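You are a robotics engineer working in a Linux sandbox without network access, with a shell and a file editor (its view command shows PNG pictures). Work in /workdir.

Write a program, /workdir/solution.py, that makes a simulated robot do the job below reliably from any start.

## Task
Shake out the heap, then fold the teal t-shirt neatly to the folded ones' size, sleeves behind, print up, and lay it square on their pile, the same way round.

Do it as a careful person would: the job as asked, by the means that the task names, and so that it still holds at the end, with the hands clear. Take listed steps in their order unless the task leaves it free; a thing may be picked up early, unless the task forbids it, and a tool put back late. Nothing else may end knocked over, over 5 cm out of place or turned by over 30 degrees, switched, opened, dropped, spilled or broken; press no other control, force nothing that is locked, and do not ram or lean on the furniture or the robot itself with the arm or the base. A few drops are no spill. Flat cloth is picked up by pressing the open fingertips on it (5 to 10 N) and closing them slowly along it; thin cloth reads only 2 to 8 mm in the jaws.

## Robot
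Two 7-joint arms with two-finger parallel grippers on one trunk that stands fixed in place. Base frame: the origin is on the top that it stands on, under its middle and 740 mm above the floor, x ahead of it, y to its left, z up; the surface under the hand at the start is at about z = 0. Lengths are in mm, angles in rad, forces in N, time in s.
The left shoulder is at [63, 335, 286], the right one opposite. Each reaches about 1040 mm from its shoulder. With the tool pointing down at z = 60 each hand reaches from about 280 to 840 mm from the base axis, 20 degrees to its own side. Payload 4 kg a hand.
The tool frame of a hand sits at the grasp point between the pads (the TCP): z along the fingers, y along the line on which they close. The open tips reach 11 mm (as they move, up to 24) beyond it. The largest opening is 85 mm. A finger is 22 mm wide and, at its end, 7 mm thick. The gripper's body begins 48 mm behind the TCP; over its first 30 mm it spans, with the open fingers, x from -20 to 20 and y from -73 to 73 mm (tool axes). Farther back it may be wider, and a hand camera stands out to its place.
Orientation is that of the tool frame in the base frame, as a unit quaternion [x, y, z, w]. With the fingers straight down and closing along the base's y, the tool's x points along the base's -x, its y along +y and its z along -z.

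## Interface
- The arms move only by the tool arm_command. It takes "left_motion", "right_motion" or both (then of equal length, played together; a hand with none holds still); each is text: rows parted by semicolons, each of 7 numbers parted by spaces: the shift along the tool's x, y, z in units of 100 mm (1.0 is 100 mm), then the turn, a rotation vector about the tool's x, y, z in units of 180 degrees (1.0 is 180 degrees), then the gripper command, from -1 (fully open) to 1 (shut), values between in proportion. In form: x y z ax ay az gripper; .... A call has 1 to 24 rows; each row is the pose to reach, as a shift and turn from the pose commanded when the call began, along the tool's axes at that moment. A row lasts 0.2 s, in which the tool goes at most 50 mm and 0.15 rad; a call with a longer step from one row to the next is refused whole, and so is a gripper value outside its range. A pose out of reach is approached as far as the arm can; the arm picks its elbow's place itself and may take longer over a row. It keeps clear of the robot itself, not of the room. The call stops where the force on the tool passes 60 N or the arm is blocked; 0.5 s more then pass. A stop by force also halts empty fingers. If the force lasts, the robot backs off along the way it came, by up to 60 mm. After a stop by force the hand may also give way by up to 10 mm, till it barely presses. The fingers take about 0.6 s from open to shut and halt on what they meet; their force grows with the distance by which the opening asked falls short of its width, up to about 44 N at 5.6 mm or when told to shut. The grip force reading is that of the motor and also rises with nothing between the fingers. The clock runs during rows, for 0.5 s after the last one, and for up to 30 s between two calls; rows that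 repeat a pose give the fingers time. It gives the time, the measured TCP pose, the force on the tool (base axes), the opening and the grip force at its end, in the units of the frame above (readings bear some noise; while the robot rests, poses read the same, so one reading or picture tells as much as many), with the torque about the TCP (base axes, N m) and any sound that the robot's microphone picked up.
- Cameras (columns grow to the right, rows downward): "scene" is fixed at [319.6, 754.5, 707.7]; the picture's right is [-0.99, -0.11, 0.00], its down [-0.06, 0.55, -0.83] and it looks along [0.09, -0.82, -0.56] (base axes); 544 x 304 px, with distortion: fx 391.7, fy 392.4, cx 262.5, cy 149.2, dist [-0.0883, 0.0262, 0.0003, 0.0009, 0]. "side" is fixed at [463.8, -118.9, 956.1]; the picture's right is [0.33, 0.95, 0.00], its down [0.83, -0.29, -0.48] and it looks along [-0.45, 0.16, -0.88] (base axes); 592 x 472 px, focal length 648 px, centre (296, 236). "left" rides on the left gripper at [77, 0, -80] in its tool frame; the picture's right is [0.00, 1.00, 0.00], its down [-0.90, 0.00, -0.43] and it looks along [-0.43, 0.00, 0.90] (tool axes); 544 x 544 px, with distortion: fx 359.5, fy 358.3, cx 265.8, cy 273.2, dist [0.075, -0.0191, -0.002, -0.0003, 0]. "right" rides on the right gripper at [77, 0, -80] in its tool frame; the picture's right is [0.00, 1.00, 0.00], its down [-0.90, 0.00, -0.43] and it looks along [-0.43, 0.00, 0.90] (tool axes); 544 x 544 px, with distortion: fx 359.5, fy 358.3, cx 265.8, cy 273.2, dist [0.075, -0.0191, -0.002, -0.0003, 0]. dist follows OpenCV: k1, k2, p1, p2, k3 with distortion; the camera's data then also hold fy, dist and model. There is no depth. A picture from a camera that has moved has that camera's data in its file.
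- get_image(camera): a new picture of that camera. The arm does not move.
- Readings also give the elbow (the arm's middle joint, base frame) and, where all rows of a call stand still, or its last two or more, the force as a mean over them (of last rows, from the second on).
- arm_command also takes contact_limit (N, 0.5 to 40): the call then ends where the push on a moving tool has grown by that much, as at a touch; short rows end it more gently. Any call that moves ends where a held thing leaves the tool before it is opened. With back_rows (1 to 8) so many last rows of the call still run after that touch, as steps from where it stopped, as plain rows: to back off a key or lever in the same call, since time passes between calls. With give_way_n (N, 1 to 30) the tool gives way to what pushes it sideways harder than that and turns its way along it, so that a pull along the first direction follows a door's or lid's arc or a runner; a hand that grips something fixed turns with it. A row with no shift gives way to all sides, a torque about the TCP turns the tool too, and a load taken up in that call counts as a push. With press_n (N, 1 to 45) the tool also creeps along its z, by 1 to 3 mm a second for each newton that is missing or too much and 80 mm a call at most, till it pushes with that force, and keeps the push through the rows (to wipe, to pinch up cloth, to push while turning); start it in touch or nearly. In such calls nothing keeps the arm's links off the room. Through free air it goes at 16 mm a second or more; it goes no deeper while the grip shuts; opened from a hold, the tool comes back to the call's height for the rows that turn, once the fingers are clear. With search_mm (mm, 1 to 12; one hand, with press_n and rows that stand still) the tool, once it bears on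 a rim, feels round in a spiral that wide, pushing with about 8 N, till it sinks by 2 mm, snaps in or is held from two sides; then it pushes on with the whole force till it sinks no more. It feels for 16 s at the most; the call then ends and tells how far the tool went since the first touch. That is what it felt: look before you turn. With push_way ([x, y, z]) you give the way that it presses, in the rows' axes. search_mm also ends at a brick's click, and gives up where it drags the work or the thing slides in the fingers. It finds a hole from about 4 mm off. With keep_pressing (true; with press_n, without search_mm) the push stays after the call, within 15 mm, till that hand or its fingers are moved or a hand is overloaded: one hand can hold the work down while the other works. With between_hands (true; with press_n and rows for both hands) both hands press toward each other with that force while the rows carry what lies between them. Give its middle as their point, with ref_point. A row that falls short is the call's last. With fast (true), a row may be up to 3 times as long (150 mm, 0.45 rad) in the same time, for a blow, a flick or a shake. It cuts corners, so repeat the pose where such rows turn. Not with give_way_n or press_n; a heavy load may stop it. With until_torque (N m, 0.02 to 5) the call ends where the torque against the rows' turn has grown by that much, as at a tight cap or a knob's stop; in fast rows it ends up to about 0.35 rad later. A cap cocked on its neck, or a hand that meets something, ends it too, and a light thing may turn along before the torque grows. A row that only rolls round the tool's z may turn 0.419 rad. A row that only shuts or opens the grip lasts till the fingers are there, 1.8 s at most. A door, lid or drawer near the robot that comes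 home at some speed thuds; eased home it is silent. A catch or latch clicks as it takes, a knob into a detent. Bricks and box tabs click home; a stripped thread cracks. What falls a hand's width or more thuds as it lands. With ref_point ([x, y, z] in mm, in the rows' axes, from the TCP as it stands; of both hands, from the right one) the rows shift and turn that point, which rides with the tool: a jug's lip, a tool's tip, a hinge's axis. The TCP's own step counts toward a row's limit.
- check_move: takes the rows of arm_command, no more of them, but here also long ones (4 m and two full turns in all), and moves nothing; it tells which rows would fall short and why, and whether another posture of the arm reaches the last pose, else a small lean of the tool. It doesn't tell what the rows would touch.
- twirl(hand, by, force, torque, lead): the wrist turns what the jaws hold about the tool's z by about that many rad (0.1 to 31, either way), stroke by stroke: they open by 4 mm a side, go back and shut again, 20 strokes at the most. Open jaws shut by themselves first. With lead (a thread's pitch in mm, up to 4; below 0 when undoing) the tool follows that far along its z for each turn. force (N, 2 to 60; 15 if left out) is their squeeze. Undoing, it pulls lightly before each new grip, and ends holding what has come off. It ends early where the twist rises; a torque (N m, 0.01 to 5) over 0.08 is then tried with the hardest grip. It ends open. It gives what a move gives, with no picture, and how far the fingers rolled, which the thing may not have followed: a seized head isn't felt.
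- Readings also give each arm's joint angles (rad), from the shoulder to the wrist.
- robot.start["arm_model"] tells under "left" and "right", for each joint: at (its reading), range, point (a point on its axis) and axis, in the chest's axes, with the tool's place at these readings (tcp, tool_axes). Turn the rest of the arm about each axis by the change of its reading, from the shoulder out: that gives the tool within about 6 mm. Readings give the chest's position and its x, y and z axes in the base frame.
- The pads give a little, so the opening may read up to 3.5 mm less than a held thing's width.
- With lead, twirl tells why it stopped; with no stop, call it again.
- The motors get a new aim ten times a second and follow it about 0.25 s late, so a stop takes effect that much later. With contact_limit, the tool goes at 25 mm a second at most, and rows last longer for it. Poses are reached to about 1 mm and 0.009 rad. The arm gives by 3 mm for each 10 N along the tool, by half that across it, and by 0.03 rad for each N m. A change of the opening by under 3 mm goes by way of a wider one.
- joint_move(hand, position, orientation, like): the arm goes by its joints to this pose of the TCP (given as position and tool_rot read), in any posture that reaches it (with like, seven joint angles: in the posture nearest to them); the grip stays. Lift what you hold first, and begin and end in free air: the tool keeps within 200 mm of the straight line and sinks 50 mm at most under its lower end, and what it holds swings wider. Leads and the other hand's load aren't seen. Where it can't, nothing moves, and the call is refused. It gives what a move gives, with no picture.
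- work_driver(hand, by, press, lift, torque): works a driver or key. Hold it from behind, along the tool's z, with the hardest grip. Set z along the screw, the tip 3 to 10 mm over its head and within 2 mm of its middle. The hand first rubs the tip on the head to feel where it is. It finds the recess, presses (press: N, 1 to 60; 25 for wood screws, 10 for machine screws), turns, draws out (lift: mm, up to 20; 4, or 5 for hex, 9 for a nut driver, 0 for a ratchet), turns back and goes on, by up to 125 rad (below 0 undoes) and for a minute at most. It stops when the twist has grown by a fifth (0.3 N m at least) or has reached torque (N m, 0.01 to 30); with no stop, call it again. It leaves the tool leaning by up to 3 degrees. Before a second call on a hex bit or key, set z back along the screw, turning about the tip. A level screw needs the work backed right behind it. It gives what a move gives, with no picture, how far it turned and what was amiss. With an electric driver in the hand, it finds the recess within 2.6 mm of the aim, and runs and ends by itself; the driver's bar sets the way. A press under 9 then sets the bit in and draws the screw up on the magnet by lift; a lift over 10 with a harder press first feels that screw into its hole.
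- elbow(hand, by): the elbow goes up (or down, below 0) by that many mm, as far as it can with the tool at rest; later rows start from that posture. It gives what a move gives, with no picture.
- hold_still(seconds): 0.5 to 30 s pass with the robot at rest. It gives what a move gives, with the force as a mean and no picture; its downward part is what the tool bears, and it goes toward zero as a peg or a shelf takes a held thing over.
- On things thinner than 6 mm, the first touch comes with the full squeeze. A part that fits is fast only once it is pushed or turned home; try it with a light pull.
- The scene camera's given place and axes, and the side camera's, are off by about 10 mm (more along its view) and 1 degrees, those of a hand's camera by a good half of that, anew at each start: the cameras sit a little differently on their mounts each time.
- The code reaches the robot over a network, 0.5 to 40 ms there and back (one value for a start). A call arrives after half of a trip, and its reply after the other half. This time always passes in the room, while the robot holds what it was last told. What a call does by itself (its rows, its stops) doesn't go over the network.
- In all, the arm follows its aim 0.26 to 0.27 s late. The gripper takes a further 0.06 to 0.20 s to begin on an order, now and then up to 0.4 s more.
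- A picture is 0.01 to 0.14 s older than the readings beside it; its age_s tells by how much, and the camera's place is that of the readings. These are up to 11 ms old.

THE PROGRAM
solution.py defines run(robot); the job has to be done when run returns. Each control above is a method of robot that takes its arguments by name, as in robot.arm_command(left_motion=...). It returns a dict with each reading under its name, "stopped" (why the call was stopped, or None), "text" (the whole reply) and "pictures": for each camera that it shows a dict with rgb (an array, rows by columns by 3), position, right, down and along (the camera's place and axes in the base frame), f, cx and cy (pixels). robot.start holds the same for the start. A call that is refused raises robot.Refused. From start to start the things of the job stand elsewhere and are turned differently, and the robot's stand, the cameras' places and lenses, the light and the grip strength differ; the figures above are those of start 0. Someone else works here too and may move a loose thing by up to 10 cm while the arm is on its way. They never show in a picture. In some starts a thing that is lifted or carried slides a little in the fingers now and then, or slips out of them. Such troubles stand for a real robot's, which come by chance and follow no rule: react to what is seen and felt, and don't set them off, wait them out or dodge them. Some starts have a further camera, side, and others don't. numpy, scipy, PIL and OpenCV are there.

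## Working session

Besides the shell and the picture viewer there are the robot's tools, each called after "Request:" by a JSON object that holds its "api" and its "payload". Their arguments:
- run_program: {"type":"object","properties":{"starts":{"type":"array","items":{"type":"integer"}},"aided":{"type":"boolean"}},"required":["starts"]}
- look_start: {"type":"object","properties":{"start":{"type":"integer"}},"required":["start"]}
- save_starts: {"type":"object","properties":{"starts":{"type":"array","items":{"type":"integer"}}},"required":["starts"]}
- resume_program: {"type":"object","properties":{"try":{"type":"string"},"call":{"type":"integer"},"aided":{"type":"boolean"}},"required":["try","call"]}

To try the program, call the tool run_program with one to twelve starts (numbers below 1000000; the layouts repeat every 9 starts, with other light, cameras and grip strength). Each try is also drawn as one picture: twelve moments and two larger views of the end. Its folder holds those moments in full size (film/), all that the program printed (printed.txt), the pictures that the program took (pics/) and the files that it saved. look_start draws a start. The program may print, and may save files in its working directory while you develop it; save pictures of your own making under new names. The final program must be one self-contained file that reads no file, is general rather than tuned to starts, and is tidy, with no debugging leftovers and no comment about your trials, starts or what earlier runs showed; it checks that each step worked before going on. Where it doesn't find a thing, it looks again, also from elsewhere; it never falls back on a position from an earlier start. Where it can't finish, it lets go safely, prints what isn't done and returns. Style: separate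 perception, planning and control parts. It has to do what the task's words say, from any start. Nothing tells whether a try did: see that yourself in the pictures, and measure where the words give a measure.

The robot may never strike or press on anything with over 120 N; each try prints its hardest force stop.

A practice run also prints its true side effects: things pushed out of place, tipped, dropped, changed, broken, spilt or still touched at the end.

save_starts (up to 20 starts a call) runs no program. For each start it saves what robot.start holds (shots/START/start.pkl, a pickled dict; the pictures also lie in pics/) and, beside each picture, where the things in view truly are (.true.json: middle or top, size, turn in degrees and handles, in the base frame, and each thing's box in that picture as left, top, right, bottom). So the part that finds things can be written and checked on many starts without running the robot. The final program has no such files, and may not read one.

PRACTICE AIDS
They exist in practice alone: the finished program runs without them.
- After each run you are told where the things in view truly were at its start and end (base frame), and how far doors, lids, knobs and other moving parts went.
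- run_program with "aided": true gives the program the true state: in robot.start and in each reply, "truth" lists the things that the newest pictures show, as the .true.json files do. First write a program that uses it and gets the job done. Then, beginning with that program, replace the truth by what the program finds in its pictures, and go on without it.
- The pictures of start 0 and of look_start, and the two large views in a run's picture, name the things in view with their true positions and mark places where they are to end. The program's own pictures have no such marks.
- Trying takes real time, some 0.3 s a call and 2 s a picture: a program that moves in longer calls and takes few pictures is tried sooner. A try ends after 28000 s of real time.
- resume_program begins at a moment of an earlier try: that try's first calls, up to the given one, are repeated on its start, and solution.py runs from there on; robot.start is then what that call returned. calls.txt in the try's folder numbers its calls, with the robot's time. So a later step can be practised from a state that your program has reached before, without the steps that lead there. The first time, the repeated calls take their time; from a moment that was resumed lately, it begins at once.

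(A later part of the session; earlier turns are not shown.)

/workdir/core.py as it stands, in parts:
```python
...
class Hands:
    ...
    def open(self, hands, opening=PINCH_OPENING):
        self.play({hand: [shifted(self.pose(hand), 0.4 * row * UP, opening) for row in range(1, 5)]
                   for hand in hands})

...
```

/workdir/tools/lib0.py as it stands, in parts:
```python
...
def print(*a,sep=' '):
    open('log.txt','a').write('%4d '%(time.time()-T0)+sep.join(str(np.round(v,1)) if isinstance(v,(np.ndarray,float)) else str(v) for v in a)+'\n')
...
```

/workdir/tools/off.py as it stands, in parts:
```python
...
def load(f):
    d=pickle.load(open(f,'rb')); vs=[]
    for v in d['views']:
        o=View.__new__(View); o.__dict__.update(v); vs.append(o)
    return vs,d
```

```bash
cd /workdir && cat src/d_plan.py
```

```text
# ------------------------------------------------------------------ planning: moves

UP = np.array([0, 0, 1.0])
PINCH_OPENING, BRUSH_OPENING = 30, 46
PARKED = pose((440, -105), 280, opening=PINCH_OPENING)
WORK_MIDDLE = np.array([410, 120])
HANG_X, HANG_Z = 360, 480
LAY_END_X = 588
WIDEST_HOLD = 540
PILE_PADDING = 9
TOW_INSET, RUN_UP = 14, 190
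FOLD_ROLL = 15
HALF_FOLD_LIFT, HEM_SLIDE, HALF_FOLD_HEM_X = 200, 100, 460


@dataclass
class Grip:
    """A place to pinch: the jaws close along the axis, or turned from it by one of the turns."""
    point: np.ndarray
    axis: float
    top: float = 2
    turns: tuple = (0,)


def camera_over(point, height, yaw=-180):
    """The pose in which the hand camera looks down on the point from this height."""
    result = pose(point, height, yaw, 15 * heading(yaw), 85)
    result[:3] -= tool_axes(result) @ [77, 0, -80]
    return result


def round_trip(point):
    """Poses from which the hand camera sees the point from three sides."""
    return [pose(point + (140, -45), 430, -260, opening=85), pose(point + (140, 35), 430, -100, opening=85),
            pose(point + (50, 35), 270, -180, (-12, 0), 85)]


def pinch_poses(grip):
    """(cost, pose just over the cloth) for every way of taking a grip; both tips land together."""
    for turn, half_turns in itertools.product(grip.turns, range(-2, 3)):
        yaw = wrap(grip.axis + turn - 90, 180) + 180 * half_turns
        for lean in (0, 10, -10, 18, -18, 26, -26) if -320 < yaw < -40 else ():
            cost = 0.5 * abs(turn) + 0.6 * abs(lean) + 0.03 * abs(yaw + 170)
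            yield cost, tips_at(grip.point, grip.top + 10, yaw, lean * heading(yaw), PINCH_OPENING)


def backed_off(start, by, opening=None):
    return shifted(start, -by * tool_axes(start)[:, 2], opening)


def pick_and_carry(grip, carries):
    """Routes that come down on the grip and go on by each of carries(pose), with their costs."""
    return [(cost + extra, [backed_off(at, 80), at, *way])
            for cost, at in pinch_poses(grip) for extra, way in carries(at)]


def hold_middle(spread):
    return max(WORK_MIDDLE[1], spread / 2 - 45)


def lift_options(grips):
    """Both hands take their grips and raise them side by side, the left hand to the left."""
    line = grips["left"].point - grips["right"].point
    spread, turn = np.linalg.norm(line), wrap(90 - bearing(line))

    def lift(side):
        def carries(at):
            yaw = np.clip(at[3] + turn, -280, -80)
            hanging = pose((HANG_X, hold_middle(spread) + side * spread / 2), HANG_Z, yaw)
            yield 0.3 * abs(yaw - at[3] - turn), [shifted(at, 70 * UP, 0), hanging]
        return carries

    return {hand: pick_and_carry(grips[hand], lift(side)) for hand, side in SIDES.items()}


def lay_options(held, first_x, hanging):
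    """The shirt, which hangs down by this much, touches down near the robot and is drawn out away
    from it. In the last three waypoints the opened fingers brush the edge that they held flat."""
    spread = held["left"][1] - held["right"][1]
    options = {}
    for hand, side in SIDES.items():
        y, yaw = hold_middle(spread) + side * spread / 2, held[hand][3]
        options[hand] = [(0.3 * (abs(aside) - back), [
            pose((first_x, y), HANG_Z + 5, yaw, (0, aside)),
            pose((first_x + 15, y), hanging, yaw, (0, aside)),
            pose((0.5 * (first_x + LAY_END_X), y), hanging / 2, yaw),
            tips_at((LAY_END_X - 50, y), 30, yaw, (back, 0)),
            tips_at((LAY_END_X, y), 9, yaw, (back, 0)),
            *(tips_at((LAY_END_X + ahead, y), z - 0.45 * back, yaw, (back, 0), BRUSH_OPENING)
              for ahead, z in ((-4, 3), (30, 3), (55, 13)))])
            for aside, back in itertools.product({0, 12, -12 * side}, (0, -10, -20))]
    return options


def toss_options(grip):
    """The left hand alone takes a grip and raises the shirt clear of the table."""
    def carries(at):
        yield 0, [shifted(at, 130 * UP, 0), pose((400, 110), 400, -180, (-20, 0)),
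                  pose((430, 110), 570, -180, (-45, 0))]
    return {"left": pick_and_carry(grip, carries)}


def trail_options():
    """The shirt that hangs from the left hand is drawn out in a line across the table."""
    return {"left": [(0, [pose((430, first_y), 480, -180, (-35, 0)), pose((430, 230), 170, -180, (-10, 0)),
                          tips_at((430, 410), 10, -180, (0, 0))]) for first_y in (-40, 0, 40)]}


def set_down_options(poses, holding):
    """Hands that still hold cloth lower it over the free middle of the table; the others give way."""
    options = {}
    for hand, side in SIDES.items():
        start = poses[hand]
        if hand in holding:
            ends = [pose(start[:2] + share * (WORK_MIDDLE - start[:2]), 90, start[3]) for share in (1, 0.7, 0.4, 0)]
        else:
            ends = [shifted(start, (0, side * away, 0)) for away in (0, 80, 160)]
        options[hand] = [(10 * rank, [shifted(end, max(start[2] - end[2], 0) / 2 * UP), end])
                         for rank, end in enumerate(ends)]
    return options


def fold_options(grips, ends, rises, top, draw=0, lift=0):
    """Each hand draws its grip back and up, carries it over in an arch and sets it down at its end.
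    It turns along with the cloth as far as it can, so that the edge in its jaws falls forward and
    lies flat. The last waypoint takes the empty hand away."""
    def arch(hand):
        ahead = bearing(ends[hand] - grips[hand].point)

        def carries(at):
            start = shifted(at, np.r_[-draw * heading(ahead), lift - 10], 0)
            for forward, aside in itertools.product((36, 30, 24, 12, 0, -18), (0, 15, -15)):
                lean = forward * heading(ahead) + aside * heading(ahead + 90)
                end = tips_at(ends[hand], top + 6 + 0.3 * abs(forward), at[3], lean)
                way = [shifted(start + (end - start) * (1 - np.cos(angle)) / 2, rises[hand] * np.sin(angle) * UP)
                       for angle in np.linspace(0, np.pi, 9)[not lift:]]
                yield 0.8 * (36 - forward) + 0.4 * abs(aside), [*way, backed_off(end, 60, PINCH_OPENING)]
        return carries

    return {hand: pick_and_carry(grips[hand], arch(hand)) for hand in HANDS}


def tow_course(start, angle, pile, top, short):
    """(place, height, neck direction) for the folded edge on its way round to the pile's neck end
    and straight onto the pile, where it stops short of home by that much."""
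    end = TOW_INSET + short - pile.length / 2
    along, aside = pile.local(start)
    if abs(aside) < 70:
        lane = np.linspace(along, end, 4)
        return [(start, top + 25, angle), (pile.point(lane[1], aside / 3), top + 35, pile.angle),
                (pile.point(lane[2]), top + 30, pile.angle), (pile.point(end), top + 16, pile.angle)]
    entry = pile.point(RUN_UP, -50)
    turned = min(angle, -60)
    return [(start + 10 * heading(angle + 150), 55, angle - 5),
            (start + (entry - start) * (0, 0.3), 85, 0.25 * angle + 0.75 * turned),
            (start + (entry - start) * (0.6, 0.7), 90, turned),
            (entry, top + 70, pile.angle - 55),
            (pile.point(RUN_UP - 30, 15), top + 80, pile.angle - 20),
            (pile.point(RUN_UP - 110, 5), top + 70, pile.angle),
            (pile.point(end + 40, -0.1 * short), top + 40, pile.angle),
            (pile.point(end, -0.1 * short), top + 16, pile.angle)]


def tow_options(grips, package, pile, top, short):
    """Both hands tow the folded shirt by its folded edge. Its far end trails, which keeps the folds
    shut. In the last two waypoints the right hand goes away empty while the left holds on."""
    spots = {hand: package.local(grip.point) for hand, grip in grips.items()}
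    middle = package.point(np.mean([along for along, _ in spots.values()]))
    course = tow_course(middle, package.angle, pile, top, short)
    shares = np.linspace(0, 1, len(course))
    leans = {"left": ([(0, 0), (15, 0), (10, 15)], [size * heading(pile.angle + 90) for size in (0, 12, 24)]),
             "right": ([size * heading(way) for size in (42, 50, 58) for way in (-105, -85)],
                       [size * heading(way) for size in (25, 37, 48) for way in (-55, -30, -5)])}

    def tow(hand):
        aside = spots[hand][1]

        def carries(at):
            for far, last in itertools.product(*leans[hand]) if abs(wrap(at[3] - package.angle + 90)) < 60 else ():
                lean = np.array([np.interp(shares, (0, 0.35, 0.62, 0.9), ends)
                                 for ends in np.transpose([at[4:6], far, far, last])]).T
                way = [tips_at(place + aside * heading(angle + 90), z, at[3] + wrap(angle - package.angle), tilt)
                       for (place, z, angle), tilt in zip(course, lean)]
                away = tips_at(pile.point(110, 1.5 * aside), top + 140, way[-1][3], far, PINCH_OPENING)
                rest = [backed_off(way[-1], 55, PINCH_OPENING), away] if hand == "right" else [way[-1]] * 2
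                yield 0.3 * np.linalg.norm([far, last], axis=1).sum(), [*way, *rest]
        return carries

    return {hand: pick_and_carry(grip, tow(hand)) for hand, grip in grips.items()}


def home_options(held, aside, pile, top):
    """The left hand, which holds the folded edge that far aside of its middle, draws it to the
    pile's end; then it goes away empty."""
    ends = [tips_at(pile.point(TOW_INSET - pile.length / 2, aside), top + 16, held[3], lean * heading(pile.angle + 90))
            for lean in (0, 12, 24, 33)]
    return {"left": [(distance(end[4:6], held[4:6]), [
        end, backed_off(end, 55, PINCH_OPENING), pose(pile.point(110, 70), top + 170, end[3], opening=PINCH_OPENING)])
        for end in ends]}


# ------------------------------------------------------------------ planning: where to take hold

def both_ways(first, second):
    return [{"left": first, "right": second}, {"left": second, "right": first}]


def tip_grip(corner, axis, deeper):
    """A grip with both fingertips on the cloth of a corner."""
    return Grip(corner.point + (24 + deeper) * corner.inward, axis, 6, (0, 30, -30, 60, -60, 90))


def pair_grips(outline, pair, deeper):
    """Grips on two corners. Where an edge runs between them the jaws close across it and close
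    to it, so that it stands up between them and comes to lie flat either way up."""
    grips = []
    for corner, other in (pair, pair[::-1]):
        line = bearing(other.point - corner.point)
        off_line = wrap(bearing(corner.inward) - line)
        inward = heading(line + 90 * np.sign(off_line))
        probes = corner.point + 19 * heading(line) + np.arange(20, -20, -1)[:, None] * inward
        outside = outline.depth(probes) < 0
        if 65 < corner.angle < 125 and abs(abs(off_line) - corner.angle / 2) < 25 and outside[-1] > outside[0]:
            edge = probes[outside.argmax()]
            grips.append(Grip(edge + (15 + deeper) * inward, bearing(inward), 2, (0, 20, -20, 40, -40)))
        else:
            grips.append(tip_grip(corner, line + 90, deeper))
    return grips


def were_held(corners, last_ends):
    return [any(distance(corner.point, end) < 70 for end in last_ends) for corner in corners]


def promise(outline, pair, last_ends):
    """Sharp corners far apart are likely true corners; cloth on both sides of them hangs folded.
    Best is a corner that was just held, with one that hung from it by the length of an edge."""
    first, second = pair
    span, bluntness = distance(first.point, second.point), first.angle + second.angle
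    held = sum(were_held(pair, last_ends))
    if held == 1:
        return 1000 + abs(first.point[0] - second.point[0]) - abs(span - 310) - 2 * bluntness
    share = np.mean((outline.points - first.point) @ across(second.point - first.point) > 0)
    return span - 1.5 * bluntness - 150 * min(share, 1 - share) - 150 * held


def print_down_first(outline, ways, print_up):
    """Of the two ways to share grips between the hands: those that may lay the print down, and the rest."""
    if print_up is None:
        return ways, []
    left, right = (ways[0][hand].point for hand in HANDS)
    turns_over = (outline.centre - right) @ across(left - right) < 0
    first, second = ways if turns_over == print_up else ways[::-1]
    return [first], [second]


def opening_holds(outline, hem, last_ends, deeper):
    """Two-handed holds that should open the shirt further, the most promising first, as (whether it
    is on the hem, ways to share its grips between the hands). The hem is taken so that the print
    will go down; a hold on one side brings the hem round to where that can be done."""
    def ways(pair):
        return both_ways(*pair_grips(outline, pair, deeper))

    if hem:
        corners = [hem_corner(outline, hem, side) for side in (1, -1)]
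        sides = [(corner, sleeve_corner(outline, hem, side)) for corner, side in zip(corners, (1, -1))]
        named = [(pair is corners, print_down_first(outline, ways(pair), print_is_up(outline, hem)))
                 for pair in (corners, *sides) if pair[1] and not all(were_held(pair, last_ends))]
        for rank, on_hem in ((0, True), (0, False), (1, False), (1, True)):
            yield on_hem, [way for kind, ranked in named if kind == on_hem for way in ranked[rank]]
    pairs = [pair for pair in itertools.combinations(outline.corners, 2) if distance(pair[0].point, pair[1].point) > 190]
    for pair in sorted(pairs, key=lambda pair: -promise(outline, pair, last_ends))[:6]:
        yield False, ways(pair)


def over_pile(point, pile):
    return (np.abs(pile.local(point)) < np.array([pile.length, pile.width]) / 2 + 20).all()


def lone_grips(outline, deeper, highest):
    """Single grips: the sharpest and most outlying corner first, the middle of the cloth last."""
    ranked = sorted(outline.corners, key=lambda corner: corner.angle - 0.5 * distance(corner.point, outline.centre))
    middle = Grip(outline.points[outline.depth(outline.points).argmax()], 0, highest, (0, 45, -45, 90))
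    return [*(tip_grip(corner, bearing(corner.inward), 3 * deeper) for corner in ranked), middle]


def edge_grip(outline, near, inward, inset, top, turns=(0,)):
    """A grip across the silhouette's edge where that passes this point."""
    probes = near + np.arange(-45, 46)[:, None] * heading(inward)
    inside = np.min([outline.depth(probes + aside * heading(inward + 90)) for aside in (-6, 6)], 0) > 0
    if inside[0] or not inside.any():
        raise Trouble("an edge of the shirt is not in its place")
    return Grip(probes[inside.argmax()] + inset * heading(inward), inward, top, turns)


def side_grips(outline, frame, side, deeper):
    """Grips on one side edge of the flat shirt: at the hem and far out on the sleeve."""
    inward = frame.angle - 90 * side
    hem = edge_grip(outline, frame.point(22 + deeper, side * frame.width / 2), inward, 16 + deeper, 2, (0, 20, -20))
    along, aside = frame.local(outline.points).T
    fit = (outline.depth(outline.points) > 14 + deeper) & (along > 320) & (along < 380)
    score = np.where(fit, side * aside + 0.3 * along, -np.inf)
    return hem, Grip(outline.points[score.argmax()], inward, 4, (0, 20, -20, 40, -40))


def end_grips(outline, box, end, spread, inset, top, off_middle=0):
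    """Grips side by side on the box's front (1) or back (-1) end, whichever faces the robot."""
    inward = box.angle + 90 + 90 * end
    return {hand: edge_grip(outline, box.point(end * (box.length / 2 - 10), off_middle - end * side * spread / 2),
                            inward, inset, top) for hand, side in SIDES.items()}


def side_fold_choices(outline, frame, side, creases, deeper):
    """Ways to fold one side in. creases: how far from the frame's middle the fold is to run, at
    the hem and at the sleeve."""
    grips = side_grips(outline, frame, side, deeper)
    spots = [frame.local(grip.point) for grip in grips]
    ends = [frame.point(along, side * (2 * crease + FOLD_ROLL) - aside)
            for (along, aside), crease in zip(spots, creases)]
    rises = [0.37 * distance(grip.point, end) for grip, end in zip(grips, ends)]
    return [[fold_options(*way, 4) for way in zip(both_ways(*grips), both_ways(*ends), both_ways(*rises))]]


def half_fold_choices(outline, strip, length, deeper):
    """Ways to fold the strip's neck end over its hem, so that it gets this length. The neck end is
    first drawn back and lifted; the hem slides after it, which leaves the hands room to turn."""
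    grips = end_grips(outline, strip, 1, strip.width - 48, 14 + deeper, 6)
    spots = {hand: strip.local(grip.point) for hand, grip in grips.items()}
    needed = np.clip(strip.point(-strip.length / 2)[0] - HALF_FOLD_HEM_X - HEM_SLIDE, 0, 80)
    for draw in (needed, needed / 2, 0):
        ends = {hand: strip.point(strip.length - along - 2 * length - FOLD_ROLL + draw + HEM_SLIDE, aside)
                for hand, (along, aside) in spots.items()}
        yield [fold_options(grips, ends, dict.fromkeys(HANDS, 40), 16, draw, HALF_FOLD_LIFT)]


def tow_choices(outline, package, pile, top, deeper):
    """Ways to tow the folded shirt, first those that the right hand can follow all the way. The more
    is left for the left hand alone, the nearer to the middle it takes hold."""
    under = top if over_pile(package.point(-package.length / 2), pile) else 0
    for short, spread in ((0, 130), (15, 130), (30, 110), (45, 105), (60, 105), (80, 105), (100, 130)):
        grips = end_grips(outline, package, -1, spread, 17 + deeper, under + 14, spread / 2 - 65)
        yield [tow_options(grips, package, pile, top, short)]
```

```bash
cd /workdir && cat src/e_control.py src/f_task.py
```

```text
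# ------------------------------------------------------------------ control

class Hands:
    """Moves the two hands along routes of poses and checks that they got there."""

    def __init__(self, robot):
        self.robot = robot
        self.reading = robot.start
        self.planner = RoutePlanner(robot.start)
        self.aim = {hand: pose((0, 0), 0, opening=self.width(hand)) for hand in HANDS}

    def position(self, hand):
        return np.array(self.reading[hand + "_position"], float)

    def axes(self, hand):
        return Rotation.from_quat(self.reading[hand + "_tool_rot"]).as_matrix()

    def width(self, hand):
        return self.reading[hand + "_gripper_width"]

    def pose(self, hand):
        """The measured pose, with the opening last asked for."""
        axes, aim = self.axes(hand), self.aim[hand]
        up = -axes[:, 2]
        lean = heading(bearing(up)) * np.degrees(np.arccos(min(up[2], 1)))
        left_over = tool_axes(pose((0, 0), 0, aim[3], lean)).T @ axes
        yaw = aim[3] - bearing(left_over[:, 0])
        return pose(self.position(hand), self.position(hand)[2], yaw, lean, aim[6])

    def plan(self, options):
        """(cost, routes) of the best options that the robot confirms it can follow, or None."""
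        joints = {hand: np.array(self.reading[hand + "_joint angles"]) for hand in HANDS}
        plans = self.planner.choose(joints, {hand: self.pose(hand) for hand in HANDS}, options)
        return next((plan for plan in plans if self.can_follow(plan[1])), None)

    def can_follow(self, routes):
        paths = subdivide({hand: np.array([self.pose(hand), *route]) for hand, route in routes.items()}, 250, 50)
        count = len(next(iter(paths.values())))
        kept = np.linspace(0, count - 1, min(count, 24)).round().astype(int)
        try:
            verdict = self.robot.check_move(**self.motions({hand: path[kept] for hand, path in paths.items()}))["text"]
        except self.robot.Refused:
            return True
        return all(float(miss) < 8 for miss in re.findall(r"short by ([\d.]+) mm", verdict))

    def motions(self, paths):
        return {hand + "_motion": self.rows(hand, poses) for hand, poses in paths.items()}

    def rows(self, hand, poses):
        axes = self.axes(hand)
        shifts = (poses[:, :3] - self.position(hand)) @ axes / 100
        turns = Rotation.from_matrix(axes.T @ tool_axes(poses)).as_rotvec() / np.pi
        grips = np.clip(1 - 2 * poses[:, 6] / 85, -1, 1)
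        return "; ".join(" ".join(f"{value:.5f}" for value in row) for row in np.c_[shifts, turns, grips])

    def play(self, paths, **options):
        """Plays one pose a row; gives why the robot stopped early, if it did."""
        for first in range(0, len(next(iter(paths.values()))), 24):
            part = {hand: np.array(path[first:first + 24]) for hand, path in paths.items()}
            try:
                self.reading = self.robot.arm_command(**self.motions(part), **options)
            except self.robot.Refused as refusal:
                return str(refusal)
            self.aim.update({hand: poses[-1] for hand, poses in part.items()})
            if self.reading["stopped"]:
                return self.reading["stopped"]
            if not options.keys() & {"press_n", "contact_limit"}:
                for hand in part:
                    if distance(self.position(hand), self.aim[hand][:3]) > 15:
                        return f"the {hand} hand fell short"
        return None

    def travel(self, routes, step=45, **options):
        routes = {hand: np.array([self.pose(hand), *route]) for hand, route in routes.items()}
        if step > 50:
            options["fast"] = True
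        return self.play(subdivide(routes, step, min(step / 6, 20)), **options)

    def move(self, routes, step=45):
        stopped = self.travel(routes, step)
        if stopped:
            raise Trouble(stopped)

    def take_posture(self, hand, target):
        """Goes to a pose by the joints, which also puts the elbow on top; tells whether it could."""
        try:
            self.reading = self.robot.joint_move(
                hand=hand, position=target[:3].tolist(),
                orientation=Rotation.from_matrix(tool_axes(target)).as_quat().tolist(),
                like=self.planner.arms[hand].posture(target, ELBOW_Y[hand]).tolist())
        except self.robot.Refused:
            return False
        self.aim[hand] = np.r_[target[:6], self.aim[hand][6]]
        return not self.reading["stopped"]

    def mend_posture(self, hand):
        """Brings back an elbow that has wandered, with the hand staying where it is."""
        if abs(self.reading[hand + "_elbow"][1] - ELBOW_Y[hand]) > 45:
            self.take_posture(hand, self.aim[hand])

    def picture(self):
        return self.robot.get_image(camera="left")["pictures"]["left"]

    def go(self, targets):
        """Takes empty hands to their targets, together or one ahead of the other."""
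        options = {}
        for hand, target in targets.items():
            start = self.pose(hand)
            raised = shifted(start, max(target[2] - start[2], 0) * UP)
            level = shifted(target, (start[2] - target[2]) * UP)
            outward = shifted(start, (max(330 - start[0], 0), 0, 40))
            options[hand] = [(cost, [via, target]) for cost, via in (
                (0, (start + target) / 2), (5, start), (5, target), (8, raised), (8, level), (8, outward))]
        plan = self.plan(options)
        if plan is None or self.travel(plan[1], 110):
            held_up = [hand for hand in targets if not self.take_posture(hand, targets[hand])]
            if not all(self.take_posture(hand, targets[hand]) for hand in held_up):
                raise Trouble("the arms found no way")

    def pinch(self, routes):
        """Comes down on the cloth, presses on it and closes the jaws; checks that they hold cloth."""
        if self.travel({hand: [route[0], route[0], backed_off(route[1], 45)] for hand, route in routes.items()}, 110):
            raise Missed("a hand did not get to the cloth")
        self.travel(legs(routes, 1, 2), contact_limit=4)
        openings = np.r_[[1] * 5, np.linspace(0.8, 0, 5), 0, 0]
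        paths = {hand: [shifted(self.pose(hand), 0.3 * (k % 2) * self.axes(hand)[:, 0], share * route[1][6])
                        for k, share in enumerate(openings)] for hand, route in routes.items()}
        self.play(paths, press_n=6.5)
        if not self.holding(routes, 1.25):
            self.release(routes)
            raise Missed("a pinch caught no cloth")

    def holding(self, hands, least=0.6):
        return all(least < self.width(hand) < 20 for hand in hands)

    def carry(self, routes, step=45):
        self.move(routes, step)
        if not self.holding(routes):
            raise Trouble("the cloth slipped out of the jaws")

    def open(self, hands, opening=PINCH_OPENING):
        self.play({hand: [shifted(self.pose(hand), 0.4 * row * UP, opening) for row in range(1, 5)]
                   for hand in hands})

    def retreat(self, hands, by=80):
        self.move({hand: [backed_off(self.pose(hand), by)] for hand in hands})

    def release(self, hands, retreat=80):
        self.open(hands)
        self.retreat(hands, retreat)

    def leave(self, routes):
        self.open(routes)
        self.travel(routes)

    def stretch(self, widest):
        """Draws the hands apart until the cloth between them is taut."""
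        extra = (widest - distance(self.position("left"), self.position("right"))) / 2
        if extra > 3:
            self.travel({hand: [shifted(self.pose(hand), (0, side * extra, 0))] for hand, side in SIDES.items()},
                        4, contact_limit=2.2)
            self.carry({hand: [shifted(self.pose(hand), (0, -3 * side, 0))] for hand, side in SIDES.items()})

    def shake(self, hands, stroke):
        beats = (1, 1, -1, -1) * 3 + (0,)
        paths = {hand: [shifted(self.pose(hand), beat * stroke) for beat in beats] for hand in hands}
        stopped = self.play(paths, fast=True)
        if stopped or not self.holding(hands):
            raise Trouble(stopped or "the cloth slipped out of the jaws")


# ------------------------------------------------------------------ the job

ROUNDS = 30
SPREADS_PER_TOSS = 7
LOOKOUTS = ((230, 420), (330, 580), (480, 450), (410, 120), (330, -20))


class Job:
    def __init__(self, robot):
        self.hands = Hands(robot)
        self.mount = np.zeros(6)
        self.pile = self.pile_top = None
        self.last_ends = []
        self.spreads = 0
        self.held_hem = False

    # ---- looking

    def picture_from(self, target):
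        self.hands.go({"right": PARKED, "left": target})
        self.hands.mend_posture("right")
        return self.hands.picture()

    def view(self, point, height):
        return View(self.picture_from(camera_over(point, height)), self.mount)

    def calibrate_camera(self):
        """Finds the flower on the pile and measures the camera's mount and the pile's height by it."""
        self.hands.take_posture("left", pose((330, 430), 400))
        self.hands.take_posture("right", PARKED)
        for point in LOOKOUTS:
            first = self.picture_from(camera_over(point, 560))
            pixel = flower_pixel(View(first))
            if pixel is None:
                continue
            flower = View(first).on_plane(pixel, 40)
            found = calibrate([first, *map(self.picture_from, round_trip(flower))])
            if found:
                self.mount, self.pile_top = found[0], found[1][2]
                return self.locate_pile(flower)
        raise Trouble("the pile was not found")

    def locate_pile(self, near):
        for point in (near + (70, 0), *LOOKOUTS):
            pile = find_pile(self.view(point, 500), self.pile_top)
            if pile:
                self.pile = pile
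                return
        raise Trouble("the pile was not found")

    def look(self, z=3, point=WORK_MIDDLE, height=590):
        """The shirt's outline at height z; looks from further places until all of it has been seen."""
        views = [self.view(point, height)]
        if point is WORK_MIDDLE:
            self.hands.mend_posture("left")
        for elsewhere in LOOKOUTS:
            outline, unseen = find_shirt(views, z)
            if outline and len(unseen) < 4:
                return outline
            views.append(self.view(np.clip(unseen.mean(0), (260, -20), (480, 560)) if outline else elsewhere, 560))
        outline, _ = find_shirt(views, z)
        if outline is None:
            raise Trouble("the teal shirt was not found")
        return outline

    def look_at_pile(self):
        return self.look(self.pile_top + PILE_PADDING + 18, self.pile.point(60), 500)

    # ---- handling

    def best_plan(self, choices):
        plans = [plan for plan in map(self.hands.plan, choices) if plan]
        return min(plans, key=lambda plan: plan[0])[1] if plans else None

    def first_plan(self, alternatives, what):
        routes = next(filter(None, map(self.best_plan, alternatives)), None)
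        if routes is None:
            raise Trouble(what + " is out of reach")
        return routes

    def pick(self, routes, step=45):
        self.hands.pinch(routes)
        self.hands.carry(legs(routes, 2), step)

    def transfer(self, routes, step=45):
        """Pinches, carries as far as the routes keep the jaws shut, lets go and leaves."""
        end = 2 + np.count_nonzero(routes["left"][2:, 6] == 0)
        self.pick(legs(routes, 0, end), step)
        self.hands.leave(legs(routes, end))

    @staticmethod
    def insist(step):
        """Does a step that begins with a look and a pinch; after a miss it pinches further in."""
        for deeper in (0, 4, 9):
            try:
                return step(deeper)
            except Missed:
                continue
        raise Trouble("the cloth could not be pinched")

    def let_go(self):
        """Sets down whatever is still held and draws the hands back."""
        hands = self.hands
        holding = [hand for hand in HANDS if hands.holding([hand])]
        if any(hands.position(hand)[2] > 180 for hand in holding):
            routes = self.best_plan([set_down_options({hand: hands.pose(hand) for hand in HANDS}, holding)])
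            if routes:
                hands.travel(routes)
        hands.open(HANDS)
        for hand in HANDS:
            if hands.position(hand)[2] < 150:
                hands.travel({hand: [backed_off(hands.pose(hand), 70)]})
        self.last_ends = []

    # ---- shaking out

    def toss(self, outline, deeper):
        """Lifts the shirt by one corner, shakes it and draws it out in a line."""
        grips = lone_grips(outline, deeper, self.pile_top + 50)
        self.pick(self.first_plan(([toss_options(grip)] for grip in grips), "the shirt"))
        self.hands.shake(["left"], 45 * UP)
        self.hands.carry(self.first_plan([[trail_options()]], "the table"))
        self.hands.release(["left"])
        self.last_ends, self.spreads = [], 0

    def spread(self, routes, on_hem):
        """Lifts the shirt with both hands, stretches and shakes it and draws it out on the table."""
        self.pick(routes)
        if self.hands.reading["right_elbow"][1] < ELBOW_LAST_Y:
            self.hands.mend_posture("right")
        self.hands.stretch(WIDEST_HOLD)
        self.hands.shake(HANDS, 25 * UP)
        held = {hand: self.hands.pose(hand) for hand in HANDS}
        nearest, hanging = (160, CUT_LENGTH) if on_hem else (190, 320)
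        lay = self.first_plan(([lay_options(held, x, hanging)] for x in range(nearest, 400, 30)), "the table")
        self.hands.carry(legs(lay, 0, 1), 35)
        self.hands.carry(legs(lay, 1, -3), 40)
        may_repeat = on_hem and not self.held_hem
        self.last_ends = [] if may_repeat else [self.hands.position(hand)[:2] for hand in HANDS]
        self.held_hem = on_hem
        self.hands.open(HANDS, BRUSH_OPENING)
        self.hands.move(legs(lay, -3), 12)
        self.hands.retreat(HANDS)

    def shake_out(self, deeper):
        """Gives the shirt's outline and frame if it lies ready for folding; otherwise works on it once."""
        outline = self.look()
        if over_pile(outline.centre, self.pile):
            outline = self.look_at_pile()
        outline.corners = [corner for corner in outline.corners if not over_pile(corner.point, self.pile)]
        hem = find_hem(outline)
        frame = flat_frame(outline, hem)
        if frame:
            self.spreads = 0
            return outline, frame
        self.spreads += not deeper
        if outline.span > 320 and self.spreads <= SPREADS_PER_TOSS:
            for on_hem, ways in opening_holds(outline, hem, self.last_ends, deeper):
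                routes = self.best_plan(map(lift_options, ways))
                if routes:
                    return self.spread(routes, on_hem)
        return self.toss(outline, deeper)

    # ---- folding

    def fold_side(self, outline, frame, side, creases):
        def step(deeper):
            choices = side_fold_choices(self.look() if deeper else outline, frame, side, creases, deeper)
            self.transfer(self.first_plan(choices, "the side edge"))

        self.insist(step)
        folded = self.look(7)
        if np.abs(side_profile(folded, frame, side) - np.mean(creases)).max() > 28:
            raise Trouble("a side did not stay folded in")
        return folded

    def fold_sides(self, outline, frame):
        width = self.pile.width - 6
        outline = self.fold_side(outline, frame, -1, [width / 2 + 2] * 2)
        return self.fold_side(outline, frame, 1, width - side_profile(outline, frame, -1)[[1, -3]])

    def fold_in_half(self, outline, frame):
        def step(deeper):
            seen = self.look(7) if deeper else outline
            strip = neat_box(seen, frame.angle, CUT_LENGTH, self.pile.width - 4)
            if strip is None:
                raise Trouble("the sides are not folded in straight")
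            choices = half_fold_choices(seen, strip, self.pile.length + 4, deeper)
            self.transfer(self.first_plan(choices, "the shoulder edge"))

        self.insist(step)

    # ---- stacking

    def tow(self, outline, package, deeper):
        pile, top = self.pile, self.pile_top + PILE_PADDING
        routes = self.first_plan(tow_choices(outline, package, pile, top, deeper), "the pile")
        _, aside = package.local(fingertips(routes["left"][1])[:2])
        self.pick(legs(routes, 0, -2), 25)
        self.hands.leave({"right": routes["right"][-2:]})
        home = self.first_plan([[home_options(self.hands.pose("left"), aside, pile, top)]], "the pile's end")
        self.hands.carry(legs(home, 0, 1), 12)
        self.hands.leave(legs(home, 1))

    def stack(self):
        """Tows the folded shirt onto the pile, until it is seen to lie there square and neat."""
        self.locate_pile(self.pile.centre)
        outline = self.look(15)
        for deeper in (0, 4, 9, 9, 9):
            package = find_package(outline, self.pile)
            if package is None:
                raise Trouble("the shirt is not folded neatly")
            short, aside = self.pile.local(package.centre)
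            if np.hypot(short, aside) < 22 and abs(wrap(package.angle - self.pile.angle)) < 9:
                return
            if short < 40 and abs(aside) < 100:
                break
            try:
                self.tow(outline, package, deeper)
            except Trouble:
                self.let_go()
            arrived = distance(self.hands.position("left")[:2], self.pile.centre) < 220
            outline = self.look_at_pile() if arrived else self.look(15)
        raise Trouble("the shirt does not lie square on the pile")

    def do(self):
        """Whenever a step goes wrong, the shirt is shaken out and folded anew."""
        self.calibrate_camera()
        reason = "the shirt could not be spread out"
        for _ in range(ROUNDS):
            try:
                flat = self.insist(self.shake_out)
                if flat:
                    outline, frame = flat
                    self.fold_in_half(self.fold_sides(outline, frame), frame)
                    return self.stack()
            except Trouble as trouble:
                reason = trouble
                self.let_go()
        raise Trouble(reason)


def run(robot):
    job = Job(robot)
    try:
        job.do()
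    except Trouble as trouble:
        job.let_go()
        print("Not done: the teal t-shirt does not lie folded on the pile;", trouble)
```

```bash
cd /workdir && cat src/dev.py src/dev_log.py src/dev_draw.py tools/res.py tools/build.sh; ls exp; ls runs | tail -30; cat exp/half1.py
```

```text
# ---- development hooks
_D={'n':0,'truth':None,'last':None,'things':{},'views':None,'frame':None}
def _save():
    if _D['last']:
        views,o,L,truth,marks,text,z=_D['last']
        cv2.imwrite('s%02d.jpg'%_D['n'],draw_state(views,o,L,truth,marks,text,z)[...,::-1],[cv2.IMWRITE_JPEG_QUALITY,92])
def _picture(self):
    r=self.robot.get_image(camera='left')
    for t in r.get('truth') or []:
        if t['name'].startswith('teal'): _D['truth']=t
        else:
            old=_D['things'].get(t['name'])
            if old and distance(old['centre'],t['centre'])>4: log('MOVED',t['name'],old['centre'],t['centre'])
            _D['things'][t['name']]=t
    return r['pictures']['left']
Hands.picture=_picture
_find_shirt=find_shirt
def find_shirt(views,z): _D['views']=list(views); return _find_shirt(views,z)
_look=Job.look
def look(self,z=3,point=WORK_MIDDLE,height=590):
    o=_look(self,z,point,height); _D['n']+=1; L=find_hem(o) if not _D['frame'] or z==3 else None; t=_D['truth']; r=self.hands.reading
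    text='%d t%.0f cov %.2f %s fl %.0f'%(_D['n'],r['clock'],o.cover,'hem %.0f'%hem_misfit(o,L) if L else '',o.flower_area)
    _D['last']=[_D['views'],o,L,t,[],text,z]; _save()
    _pk.dump(dict(views=[v.__dict__ for v in _D['views']],truth=t,z=z,mount=self.mount,pile_top=self.pile_top,last_ends=self.last_ends,pile=self.pile.__dict__,things=_D['things'],frame=_D['frame'] and _D['frame'].__dict__),open('s%02d.pkl'%_D['n'],'wb'))
    log('LOOK',text,'v',len(_D['views']),'top',t and t['top_z'])
    if _D['frame'] and z<10: log('   profile',*[side_profile(o,_D['frame'],s).round().astype(int) for s in (-1,1)])
    return o
Job.look=look
_flat_frame=flat_frame
def flat_frame(*a):
    f=_D['frame']=_flat_frame(*a)
    if f: log('FLAT',f.centre,f.angle,f.width)
    return f
_pinch=Hands.pinch
def pinch(self,routes,*a,**k):
    if _D['last']:
        _D['last'][4]+=[(v[1],(255,0,255) if h=='left' else (255,160,0)) for h,v in routes.items()]; _save()
    return _pinch(self,routes,*a,**k)
Hands.pinch=pinch
_play=Hands.play
def play(self,paths,**o):
    r0=self.reading; t0=r0['clock']; s=_play(self,paths,**o); r=self.reading
    _pk.dump(dict(paths=paths,o=o,stop=s,t=(t0,r['clock']),q=[{h:x[h+'_joint angles'] for h in HANDS} for x in (r0,r)]),open('plays.pkl','ab'))
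    x=' | '.join(l for l in extras(r).split(' | ') if l and 'hardest press' not in l and 'changed by as much' not in l)
    if 'press_n' in o: log(' pinch %.0fs'%(r['clock']-t0),*[(h[0],self.pose(h)[:6].round().astype(int).tolist(),self.width(h),r[h+'_grip_force']) for h in paths])
    if x or s and 'changed by as much' not in s: log('  play',list(o),s,'|',x[:200])
    if r['right_elbow'][1]<-335: log('  ELBOW',r['right_elbow'],self.pose('right'))
    return s
Hands.play=play
_open=Hands.open
def _opn(self,hands,*a): log('  open',*[(h[0],self.pose(h)[:6].round().astype(int).tolist(),self.width(h)) for h in hands]); _open(self,hands,*a)
Hands.open=_opn
_tp=Hands.take_posture
def tp(self,h,t):
    e=self.reading[h+'_elbow']; ok=_tp(self,h,t); log('  posture',h,e,self.reading[h+'_elbow'],self.reading['stopped'] or '','' if ok else 'REFUSED'); return ok
Hands.take_posture=tp
_stretch=Hands.stretch
def stretch(self,*a):
    d=distance(self.position('left'),self.position('right')); log('  hang',[(self.width(h),self.reading[h+'_grip_force']) for h in HANDS]); _stretch(self,*a)
    log('  stretch %.0f -> %.0f'%(d,distance(self.position('left'),self.position('right'))),[self.width(h) for h in HANDS])
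Hands.stretch=stretch
_can=Hands.can_follow
def can(self,routes):
    cm=self.robot.check_move
    class R:
        Refused=self.robot.Refused
        def check_move(_,**k):
            try: r=cm(**k)
            except R.Refused as e: log('  CHECK refused',e); raise
            if 'fall short' in r['text']: log('  CHECK',extras(r)[:330])
            return r
    rb=self.robot; self.robot=R()
    try: return _can(self,routes)
    finally: self.robot=rb
Hands.can_follow=can
_spread=Job.spread
def spread(self,routes,on_hem): log(' SPREAD','hem' if on_hem else ''); return _spread(self,routes,on_hem)
Job.spread=spread
def _tinit(self,*a): log('TROUBLE',*a); Exception.__init__(self,*a)
Trouble.__init__=_tinit
_fit_box=fit_box
def fit_box(*a):
    b=_fit_box(*a); log('  box',b.centre,b.angle,b.length,b.width); return b
_neat=neat_box
def neat_box(o,*a):
    b=_neat(o,*a); x=_fit_box(o.mask,a[0])
    log('  neat',bool(b),'fill %.2f stray %.0f'%(o.cover*CUT_AREA/x.length/x.width,np.abs(x.local(o.points)[:,1]).max()-x.width/2),'flower',x.local(o.flower)+[FLOWER_FROM_NECK-x.length/2,0] if o.flower is not None else None,'off',_D['job'].pile.local(x.centre),wrap(x.angle-_D['job'].pile.angle)); return b
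_shake_out=Job.shake_out
class _Cap(Exception): pass
CAP=420
def shake_out(self,d):
    if self.hands.reading['clock']>CAP: raise _Cap()
    return _shake_out(self,d)
Job.shake_out=shake_out
_locate=Job.locate_pile
def locate(self,n): _locate(self,n); log('PILE',self.pile.centre,self.pile.angle,self.pile.length,self.pile.width,self.pile_top,self.mount*[1,1,1,57,57,57])
Job.locate_pile=locate
_init=Job.__init__
def init(self,robot): _D['job']=self; _init(self,robot)
Job.__init__=init
_run=run
def run(robot):
    try: _run(robot)
    except _Cap: log('CAPPED')
    except Exception:
        import traceback; log('CRASH',traceback.format_exc())
    j=_D['job']; log('END',j.hands.reading['clock'],_D['truth'])
import time as _t, pickle as _pk
_T0=_t.time()
def log(*a):
    open('log.txt','a').write('%4d '%(_t.time()-_T0)+' '.join(str(np.round(v,1).tolist()) if isinstance(v,(np.ndarray,float,np.floating)) else str(v) for v in a)+'\n')
_STD=('clock','left_','right_','chest')
def extras(r): return ' | '.join(l for l in r['text'].split('\n') if not l.startswith(_STD) and 'allow a turn' not in l)
def draw_state(views,outline,layout=None,truth=None,marks=(),text='',z=3):
    img=np.zeros(MAP_POINTS.shape[:2]+(3,),np.uint8); seen=np.zeros(img.shape[:2],bool)
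    for v in views:
        c,s=v.top_view(z); img[s&~seen]=c[s&~seen]; seen|=s
    px=lambda p: tuple(int(round(t)) for t in ((np.array(p[:2])-MAP_ORIGIN)/CELL)[::-1])
    if layout is not None:
        cv2.line(img,px(layout.point(0,layout.width/2)),px(layout.point(0,-layout.width/2)),(255,255,255),1)
    if outline is not None:
        for c in outline.corners:
            if c.angle<125: cv2.circle(img,px(c.point),2,(0,255,0),-1)
    if truth:
        for p,col in zip(truth['own_corners']+[truth['neck']],[(255,0,0)]*2+[(0,0,255)]*2+[(255,255,0)]): cv2.drawMarker(img,px(p),col,cv2.MARKER_TILTED_CROSS,8,2)
    for p,col in marks: cv2.circle(img,px(p),9,col,2)
    img=np.ascontiguousarray(img[50:420,110:580][::-1,::-1])
    for i,t in enumerate(text.split('\n')):
        cv2.putText(img,t,(3,355-16*i),0,.5,(0,0,0),3); cv2.putText(img,t,(3,355-16*i),0,.5,(255,255,255),1)
    return img
"""res.py exp.py RUN:CALL[:variant] ... : dev solution.py that resumes with the job state of the RUN whose call has this clock; exp.py defines exp(job,robot,variant)"""
import sys,pickle,re,glob,subprocess,numpy as np
exp=sys.argv[1]
st=pickle.load(open('/workdir/shots/0/start.pkl','rb'))
states=[]
for a in sys.argv[2:]:
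    run,call,var=(a+':0').split(':')[:3]
    d=pickle.load(open(sorted(glob.glob(f'/workdir/runs/{run}/s*.pkl'))[0],'rb'))
    if 'mount' in d: mount=d['mount']
    else: mount=np.array(eval(re.search(r'mount (\[.*?\])',open(f'/workdir/runs/{run}/log.txt').read()).group(1)))/[1,1,1,57,57,57]
    t=[float(l.split()[1]) for l in open(f'/workdir/runs/{run}/calls.txt') if l.split()[0]==call][0]
    p=d['pile']; states.append((t,list(map(float,mount)),list(map(float,p['centre'])),[float(p[k]) for k in ('angle','length','width')],var))
print([(s[0],s[-1]) for s in states])
code=f'''
_MODEL={st["arm_model"]!r}
{open(exp).read()}
def _run(robot):
    robot.start['arm_model']=_MODEL; robot.start.setdefault('chest position',[0,0,285.6])
    t,mount,centre,box,var=min({states!r},key=lambda s:abs(s[0]-robot.start['clock']))
    job=Job(robot); job.mount=np.array(mount); job.pile_top=33
    job.pile=Box(np.array(centre),*box); log('RESUME',t,var)
    for h in HANDS:
        if job.hands.width(h)<20: job.hands.aim[h][6]=0
    try: exp(job,robot,var)
    except Trouble as t: log('TROUBLE',t)
'''
open('/tmp/res_extra.py','w').write(code)
subprocess.run(['/workdir/tools/build.sh','dev','/tmp/res_extra.py'])
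#!/bin/bash
# build.sh [dev|final] [extra file]
cd /workdir
cat src/a_head.py src/b_see.py src/b_shirt.py src/c_arms.py src/d_plan.py src/e_control.py src/f_task.py > core.py
if [ "$1" = final ]; then cp core.py solution.py; else cat core.py src/dev_log.py src/dev_draw.py src/dev.py $2 > solution.py; fi
python3 -c "exec(open('solution.py').read())"
cal.py
fold1.py
fold2.py
fold3.py
fold4.py
fold5.py
half1.py
lay1.py
lay2.py
look1.py
rel1.py
rel2.py
smooth1.py
027_start25
027_start26
027_start27
027_start28
027_start29
028_start27
029_start30
029_start31
029_start32
029_start33
029_start34
029_start35
029_start36
029_start37
029_start38
029_start39
029_start40
029_start41
030_start100
030_start101
030_start102
030_start103
030_start104
030_start105
030_start106
030_start107
030_start108
030_start109
030_start110
030_start111
def half(job,inset,spread,draws,exit_mode):
    H=job.hands
    _D['frame']=None
    o=job.look(6); strip=fit_box(o.mask,180)
    grips=end_grips(o,strip,1,spread,inset,6)
    spots={h:strip.local(g.point) for h,g in grips.items()}
    log('spots',*[v-[strip.length/2,0] for v in spots.values()])
    ends={h:strip.point(strip.length-al-2*job.pile.length-FOLD_ROLL,a) for h,(al,a) in spots.items()}
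    routes=job.first_plan(([fold_options(grips,ends,dict.fromkeys(HANDS,110),16,d)] for d in draws),'x')
    end=2+np.count_nonzero(routes['left'][2:,6]==0)
    job.pick(legs(routes,0,end))
    H.open(routes,24)
    f=np.r_[heading(strip.angle+180),0]
    H.move({h:[shifted(H.pose(h),45*f-4*UP),shifted(H.pose(h),60*f+40*UP,30)] for h in HANDS},12)
    o=job.look(20); find_package(o,job.pile); return o
def exp(job,robot,var):
    half(job,13,124,(70,40,10),0)
```

```bash
cd /workdir && tail -42 runs/029_start33/log.txt | cut -c1-260; sed -n 118,160p runs/029_start33/calls.txt | cut -c1-150; ls old; grep -n "def tow_course" -A22 old/src_v3/d_plan.py
```

```text
2312 MOVED folded yellow t-shirt [156.0, 531.0, 31.0] [111.0, 520.0, 31.0]
2312 MOVED folded pink t-shirt [154.0, 540.0, 10.0] [144.0, 537.0, 10.0]
2312 LOOK 10 t318 cov 0.22  fl 3460 v 1 top 79.0
2312   box [163.5, 523.4] 16.5 202.3 168.8
2312   neat True fill 0.95 stray 5 flower [27.1, 7.6] off [6.4, -8.3] 0.2
2312   box [158.3, 522.9] -74.7 171.7 192.1
2312   neat False fill 0.98 stray 14 flower [36.4, 4.3] off [1.2, -7.4] -91.1
2312 TROUBLE the shirt is not folded neatly
2312   open ('l', [159, 547, 403, -180, -15, 0], 85.2) ('r', [440, -108, 279, -180, 0, 0], 29.9)
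2321   posture left [-2.1, 122.1, 647.4] [60.9, 335.7, 708.6]  
2327 LOOK 11 t330 cov 0.26  fl 4192 v 3 top 79.0
2327    profile [0, 0, 0, 0, 0, 0, 0, 0, 0, 0, 0, 0, 425, 543, 550, 551] [0, 0, 0, 0, 0, 0, 0, 0, 0, 0, 0, 0, 0, 0, 0, 0]
2330 LOOK 12 t332 cov 0.22  fl 3484 v 1 top 79.0
2345  pinch 3s ('l', [160, 523, 96, -90, 0, 10], 0.1, 28.0)
2345   open ('l', [160, 523, 96, -90, 0, 10], 0.1)
2358 TROUBLE a pinch caught no cloth
2365   posture right [174.6, -247.4, 683.1] [165.1, -231.7, 678.2]  
2369   posture left [64.9, 336.0, 706.5] [-146.5, 256.1, 645.6]  
2374 LOOK 13 t356 cov 0.26  fl 4256 v 3 top 79.0
2377 LOOK 14 t357 cov 0.22  fl 3496 v 1 top 79.0
2395  pinch 4s ('l', [154, 519, 94, -90, 0, 10], 0.0, 30.4)
2395   open ('l', [154, 519, 94, -90, 0, 10], 0.0)
2414 TROUBLE a pinch caught no cloth
2425 LOOK 15 t374 cov 0.27  fl 4240 v 3 top 78.0
2427 LOOK 16 t376 cov 0.22  fl 3524 v 1 top 78.0
2445  pinch 4s ('l', [154, 522, 94, -90, 0, 10], 0.0, 30.6)
2445   open ('l', [154, 522, 94, -90, 0, 10], 0.0)
2466 TROUBLE a pinch caught no cloth
2466 TROUBLE the cloth could not be pinched
2466   open ('l', [154, 537, 176, -90, 0, 10], 30.1) ('r', [441, -106, 281, -180, 0, 0], 29.9)
2479 LOOK 17 t396 cov 0.27  fl 4200 v 3 top 77.0
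2482 LOOK 18 t397 cov 0.22  fl 3468 v 1 top 77.0
2496  pinch 3s ('l', [161, 524, 98, -90, 0, 10], 0.1, 28.5)
2496   open ('l', [161, 524, 98, -90, 0, 10], 0.1)
2504 TROUBLE a pinch caught no cloth
2517 LOOK 19 t416 cov 0.26  fl 4180 v 3 top 77.0
2519 LOOK 20 t418 cov 0.22  fl 3412 v 1 top 77.0
2539  pinch 3s ('l', [158, 521, 93, -90, 0, 10], 0.2, 29.5)
2539   open ('l', [158, 521, 93, -90, 0, 10], 0.2)
2561 TROUBLE a pinch caught no cloth
2561 CAPPED
2561 END 429.1 {'name': 'teal t-shirt', 'centre': [160.0, 522.0, 54.0], 'corners': [[45.0, 576.0, 46.0], [91.0, 417.0, 50.0], [288.0, 487.0, 37.0], [237.0, 636.0, 30.0]], 'top_z': 77.0, 'own_corners': [[239.0, 547.0, 44.0], [241.0, 489.0, 53.0], [194.0, 460.0,
118 238.4 s arm_command
119 240.6 s arm_command
120 242.0 s arm_command
121 242.1 s check_move
122 244.5 s arm_command
123 244.5 s get_image
124 245.6 s check_move
125 248.7 s arm_command
126 251.8 s arm_command
127 260.5 s arm_command
128 265.4 s arm_command
129 267.1 s arm_command
130 268.8 s arm_command
131 268.9 s check_move
132 271.7 s arm_command
133 271.7 s get_image
134 271.8 s check_move
135 274.3 s arm_command
136 276.2 s joint_move
137 276.2 s get_image
138 278.5 s check_move
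139 281.6 s arm_command
140 283.9 s arm_command
141 293.6 s arm_command
142 299.1 s arm_command
143 304.5 s arm_command
144 305.6 s arm_command
145 307.4 s arm_command
146 310.3 s arm_command
147 310.3 s check_move
148 311.2 s arm_command
149 312.9 s arm_command
150 315.0 s arm_command
151 315.1 s check_move
152 318.1 s arm_command
153 318.1 s get_image
154 320.0 s arm_command
155 320.0 s check_move
156 322.2 s arm_command
157 322.2 s get_image
158 327.2 s joint_move
159 327.3 s check_move
160 328.9 s arm_command
src_v1
src_v2
src_v3
src_v4
143:def tow_course(start, angle, pile, top, run_up, short):
144-    """(place, height, neck direction) for the folded edge on its way round to the pile's neck end
145-    and straight onto the pile, where it stops short of home by that much."""
146-    home = TOW_INSET + short - pile.length / 2
147-    along, aside = pile.local(start)
148-    if abs(aside) < 70:
149-        lane = np.linspace(along, home, 4)
150-        return [(start, top + 25, angle), (pile.point(lane[1], aside / 3), top + 35, pile.angle),
151-                (pile.point(lane[2]), top + 30, pile.angle), (pile.point(home), top + 16, pile.angle)]
152-    entry = pile.point(run_up, -50)
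153-    turned = min(angle, -60)
154-    return [(start + 10 * heading(angle + 150), 55, angle - 5),
155-            (start + 0.3 * (entry - start), 85, 0.25 * angle + 0.75 * turned),
156-            (start + 0.7 * (entry - start), 90, turned),
157-            (entry, top + 70, pile.angle - 55),
158-            (pile.point(run_up - 30, 15), top + 80, pile.angle - 20),
159-            (pile.point(run_up - 110, 5), top + 70, pile.angle),
160-            (pile.point(home + 50), top + 40, pile.angle),
161-            (pile.point(home), top + 16, pile.angle)]
162-
163-
164-def tow_options(grips, package, pile, top, run_up, short):
165-    """One hand or both tow the folded shirt by its folded edge. Its far end trails, which keeps
```

```bash
cd /workdir && grep -H "MOVED" runs/029_start*/log.txt runs/027_start*/log.txt | cut -c1-200; python3 -c "
import pickle,glob
d=pickle.load(open(sorted(glob.glob('runs/029_start33/s*.pkl'))[-1],'rb')); print(d['things']); print(d['truth'])"
```

```text
runs/029_start31/log.txt:3478 MOVED folded yellow t-shirt [143.0, 522.0, 31.0] [119.0, 516.0, 31.0]
runs/029_start31/log.txt:3478 MOVED folded pink t-shirt [142.0, 531.0, 10.0] [135.0, 529.0, 10.0]
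runs/029_start32/log.txt:3324 MOVED folded yellow t-shirt [117.0, 516.0, 31.0] [111.0, 514.0, 31.0]
runs/029_start33/log.txt:2312 MOVED folded yellow t-shirt [156.0, 531.0, 31.0] [111.0, 520.0, 31.0]
runs/029_start33/log.txt:2312 MOVED folded pink t-shirt [154.0, 540.0, 10.0] [144.0, 537.0, 10.0]
runs/029_start35/log.txt:2457 MOVED folded yellow t-shirt [151.0, 541.0, 31.0] [129.0, 535.0, 31.0]
runs/029_start35/log.txt:2457 MOVED folded pink t-shirt [150.0, 550.0, 10.0] [145.0, 548.0, 10.0]
runs/029_start36/log.txt:2422 MOVED folded yellow t-shirt [174.0, 535.0, 31.0] [146.0, 522.0, 31.0]
runs/029_start38/log.txt:2790 MOVED folded yellow t-shirt [185.0, 536.0, 31.0] [140.0, 517.0, 31.0]
runs/029_start38/log.txt:2790 MOVED folded pink t-shirt [181.0, 534.0, 10.0] [168.0, 529.0, 10.0]
runs/027_start18/log.txt:3814 MOVED folded yellow t-shirt [174.0, 535.0, 31.0] [166.0, 532.0, 31.0]
runs/027_start24/log.txt:4220 MOVED folded yellow t-shirt [156.0, 531.0, 31.0] [152.0, 529.0, 31.0]
runs/027_start26/log.txt:4151 MOVED shirt basket [337.0, -283.0, 25.0] [345.0, -284.0, 25.0]
{'shirt basket': {'name': 'shirt basket', 'centre': [338.0, -310.0, 25.0], 'size': [300.0, 230.0, 50.0], 'yaw': 179.0, 'tilt': 0, 'foot_top_z': [0.0, 50.0]}, 'folded yellow t-shirt': {'name': 'folded yellow t-shirt', 'centre': [111.0, 520.0, 31.0], 'size': [189.0, 229.0, 21.0], 'yaw': -81.0, 'tilt': 0, 'foot_top_z': [21.0, 42.0]}, 'folded pink t-shirt': {'name': 'folded pink t-shirt', 'centre': [144.0, 537.0, 10.0], 'size': [189.0, 229.0, 21.0], 'yaw': -80.0, 'tilt': 0, 'foot_top_z': [-2.0, 22.0]}}
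{'name': 'teal t-shirt', 'centre': [160.0, 522.0, 54.0], 'corners': [[45.0, 576.0, 46.0], [91.0, 417.0, 50.0], [288.0, 487.0, 37.0], [237.0, 636.0, 30.0]], 'top_z': 77.0, 'own_corners': [[239.0, 547.0, 44.0], [241.0, 489.0, 53.0], [194.0, 460.0, 58.0], [172.0, 559.0, 50.0]], 'lies_open': 0.25, 'neck': [249.0, 550.0, 19.0]}
```

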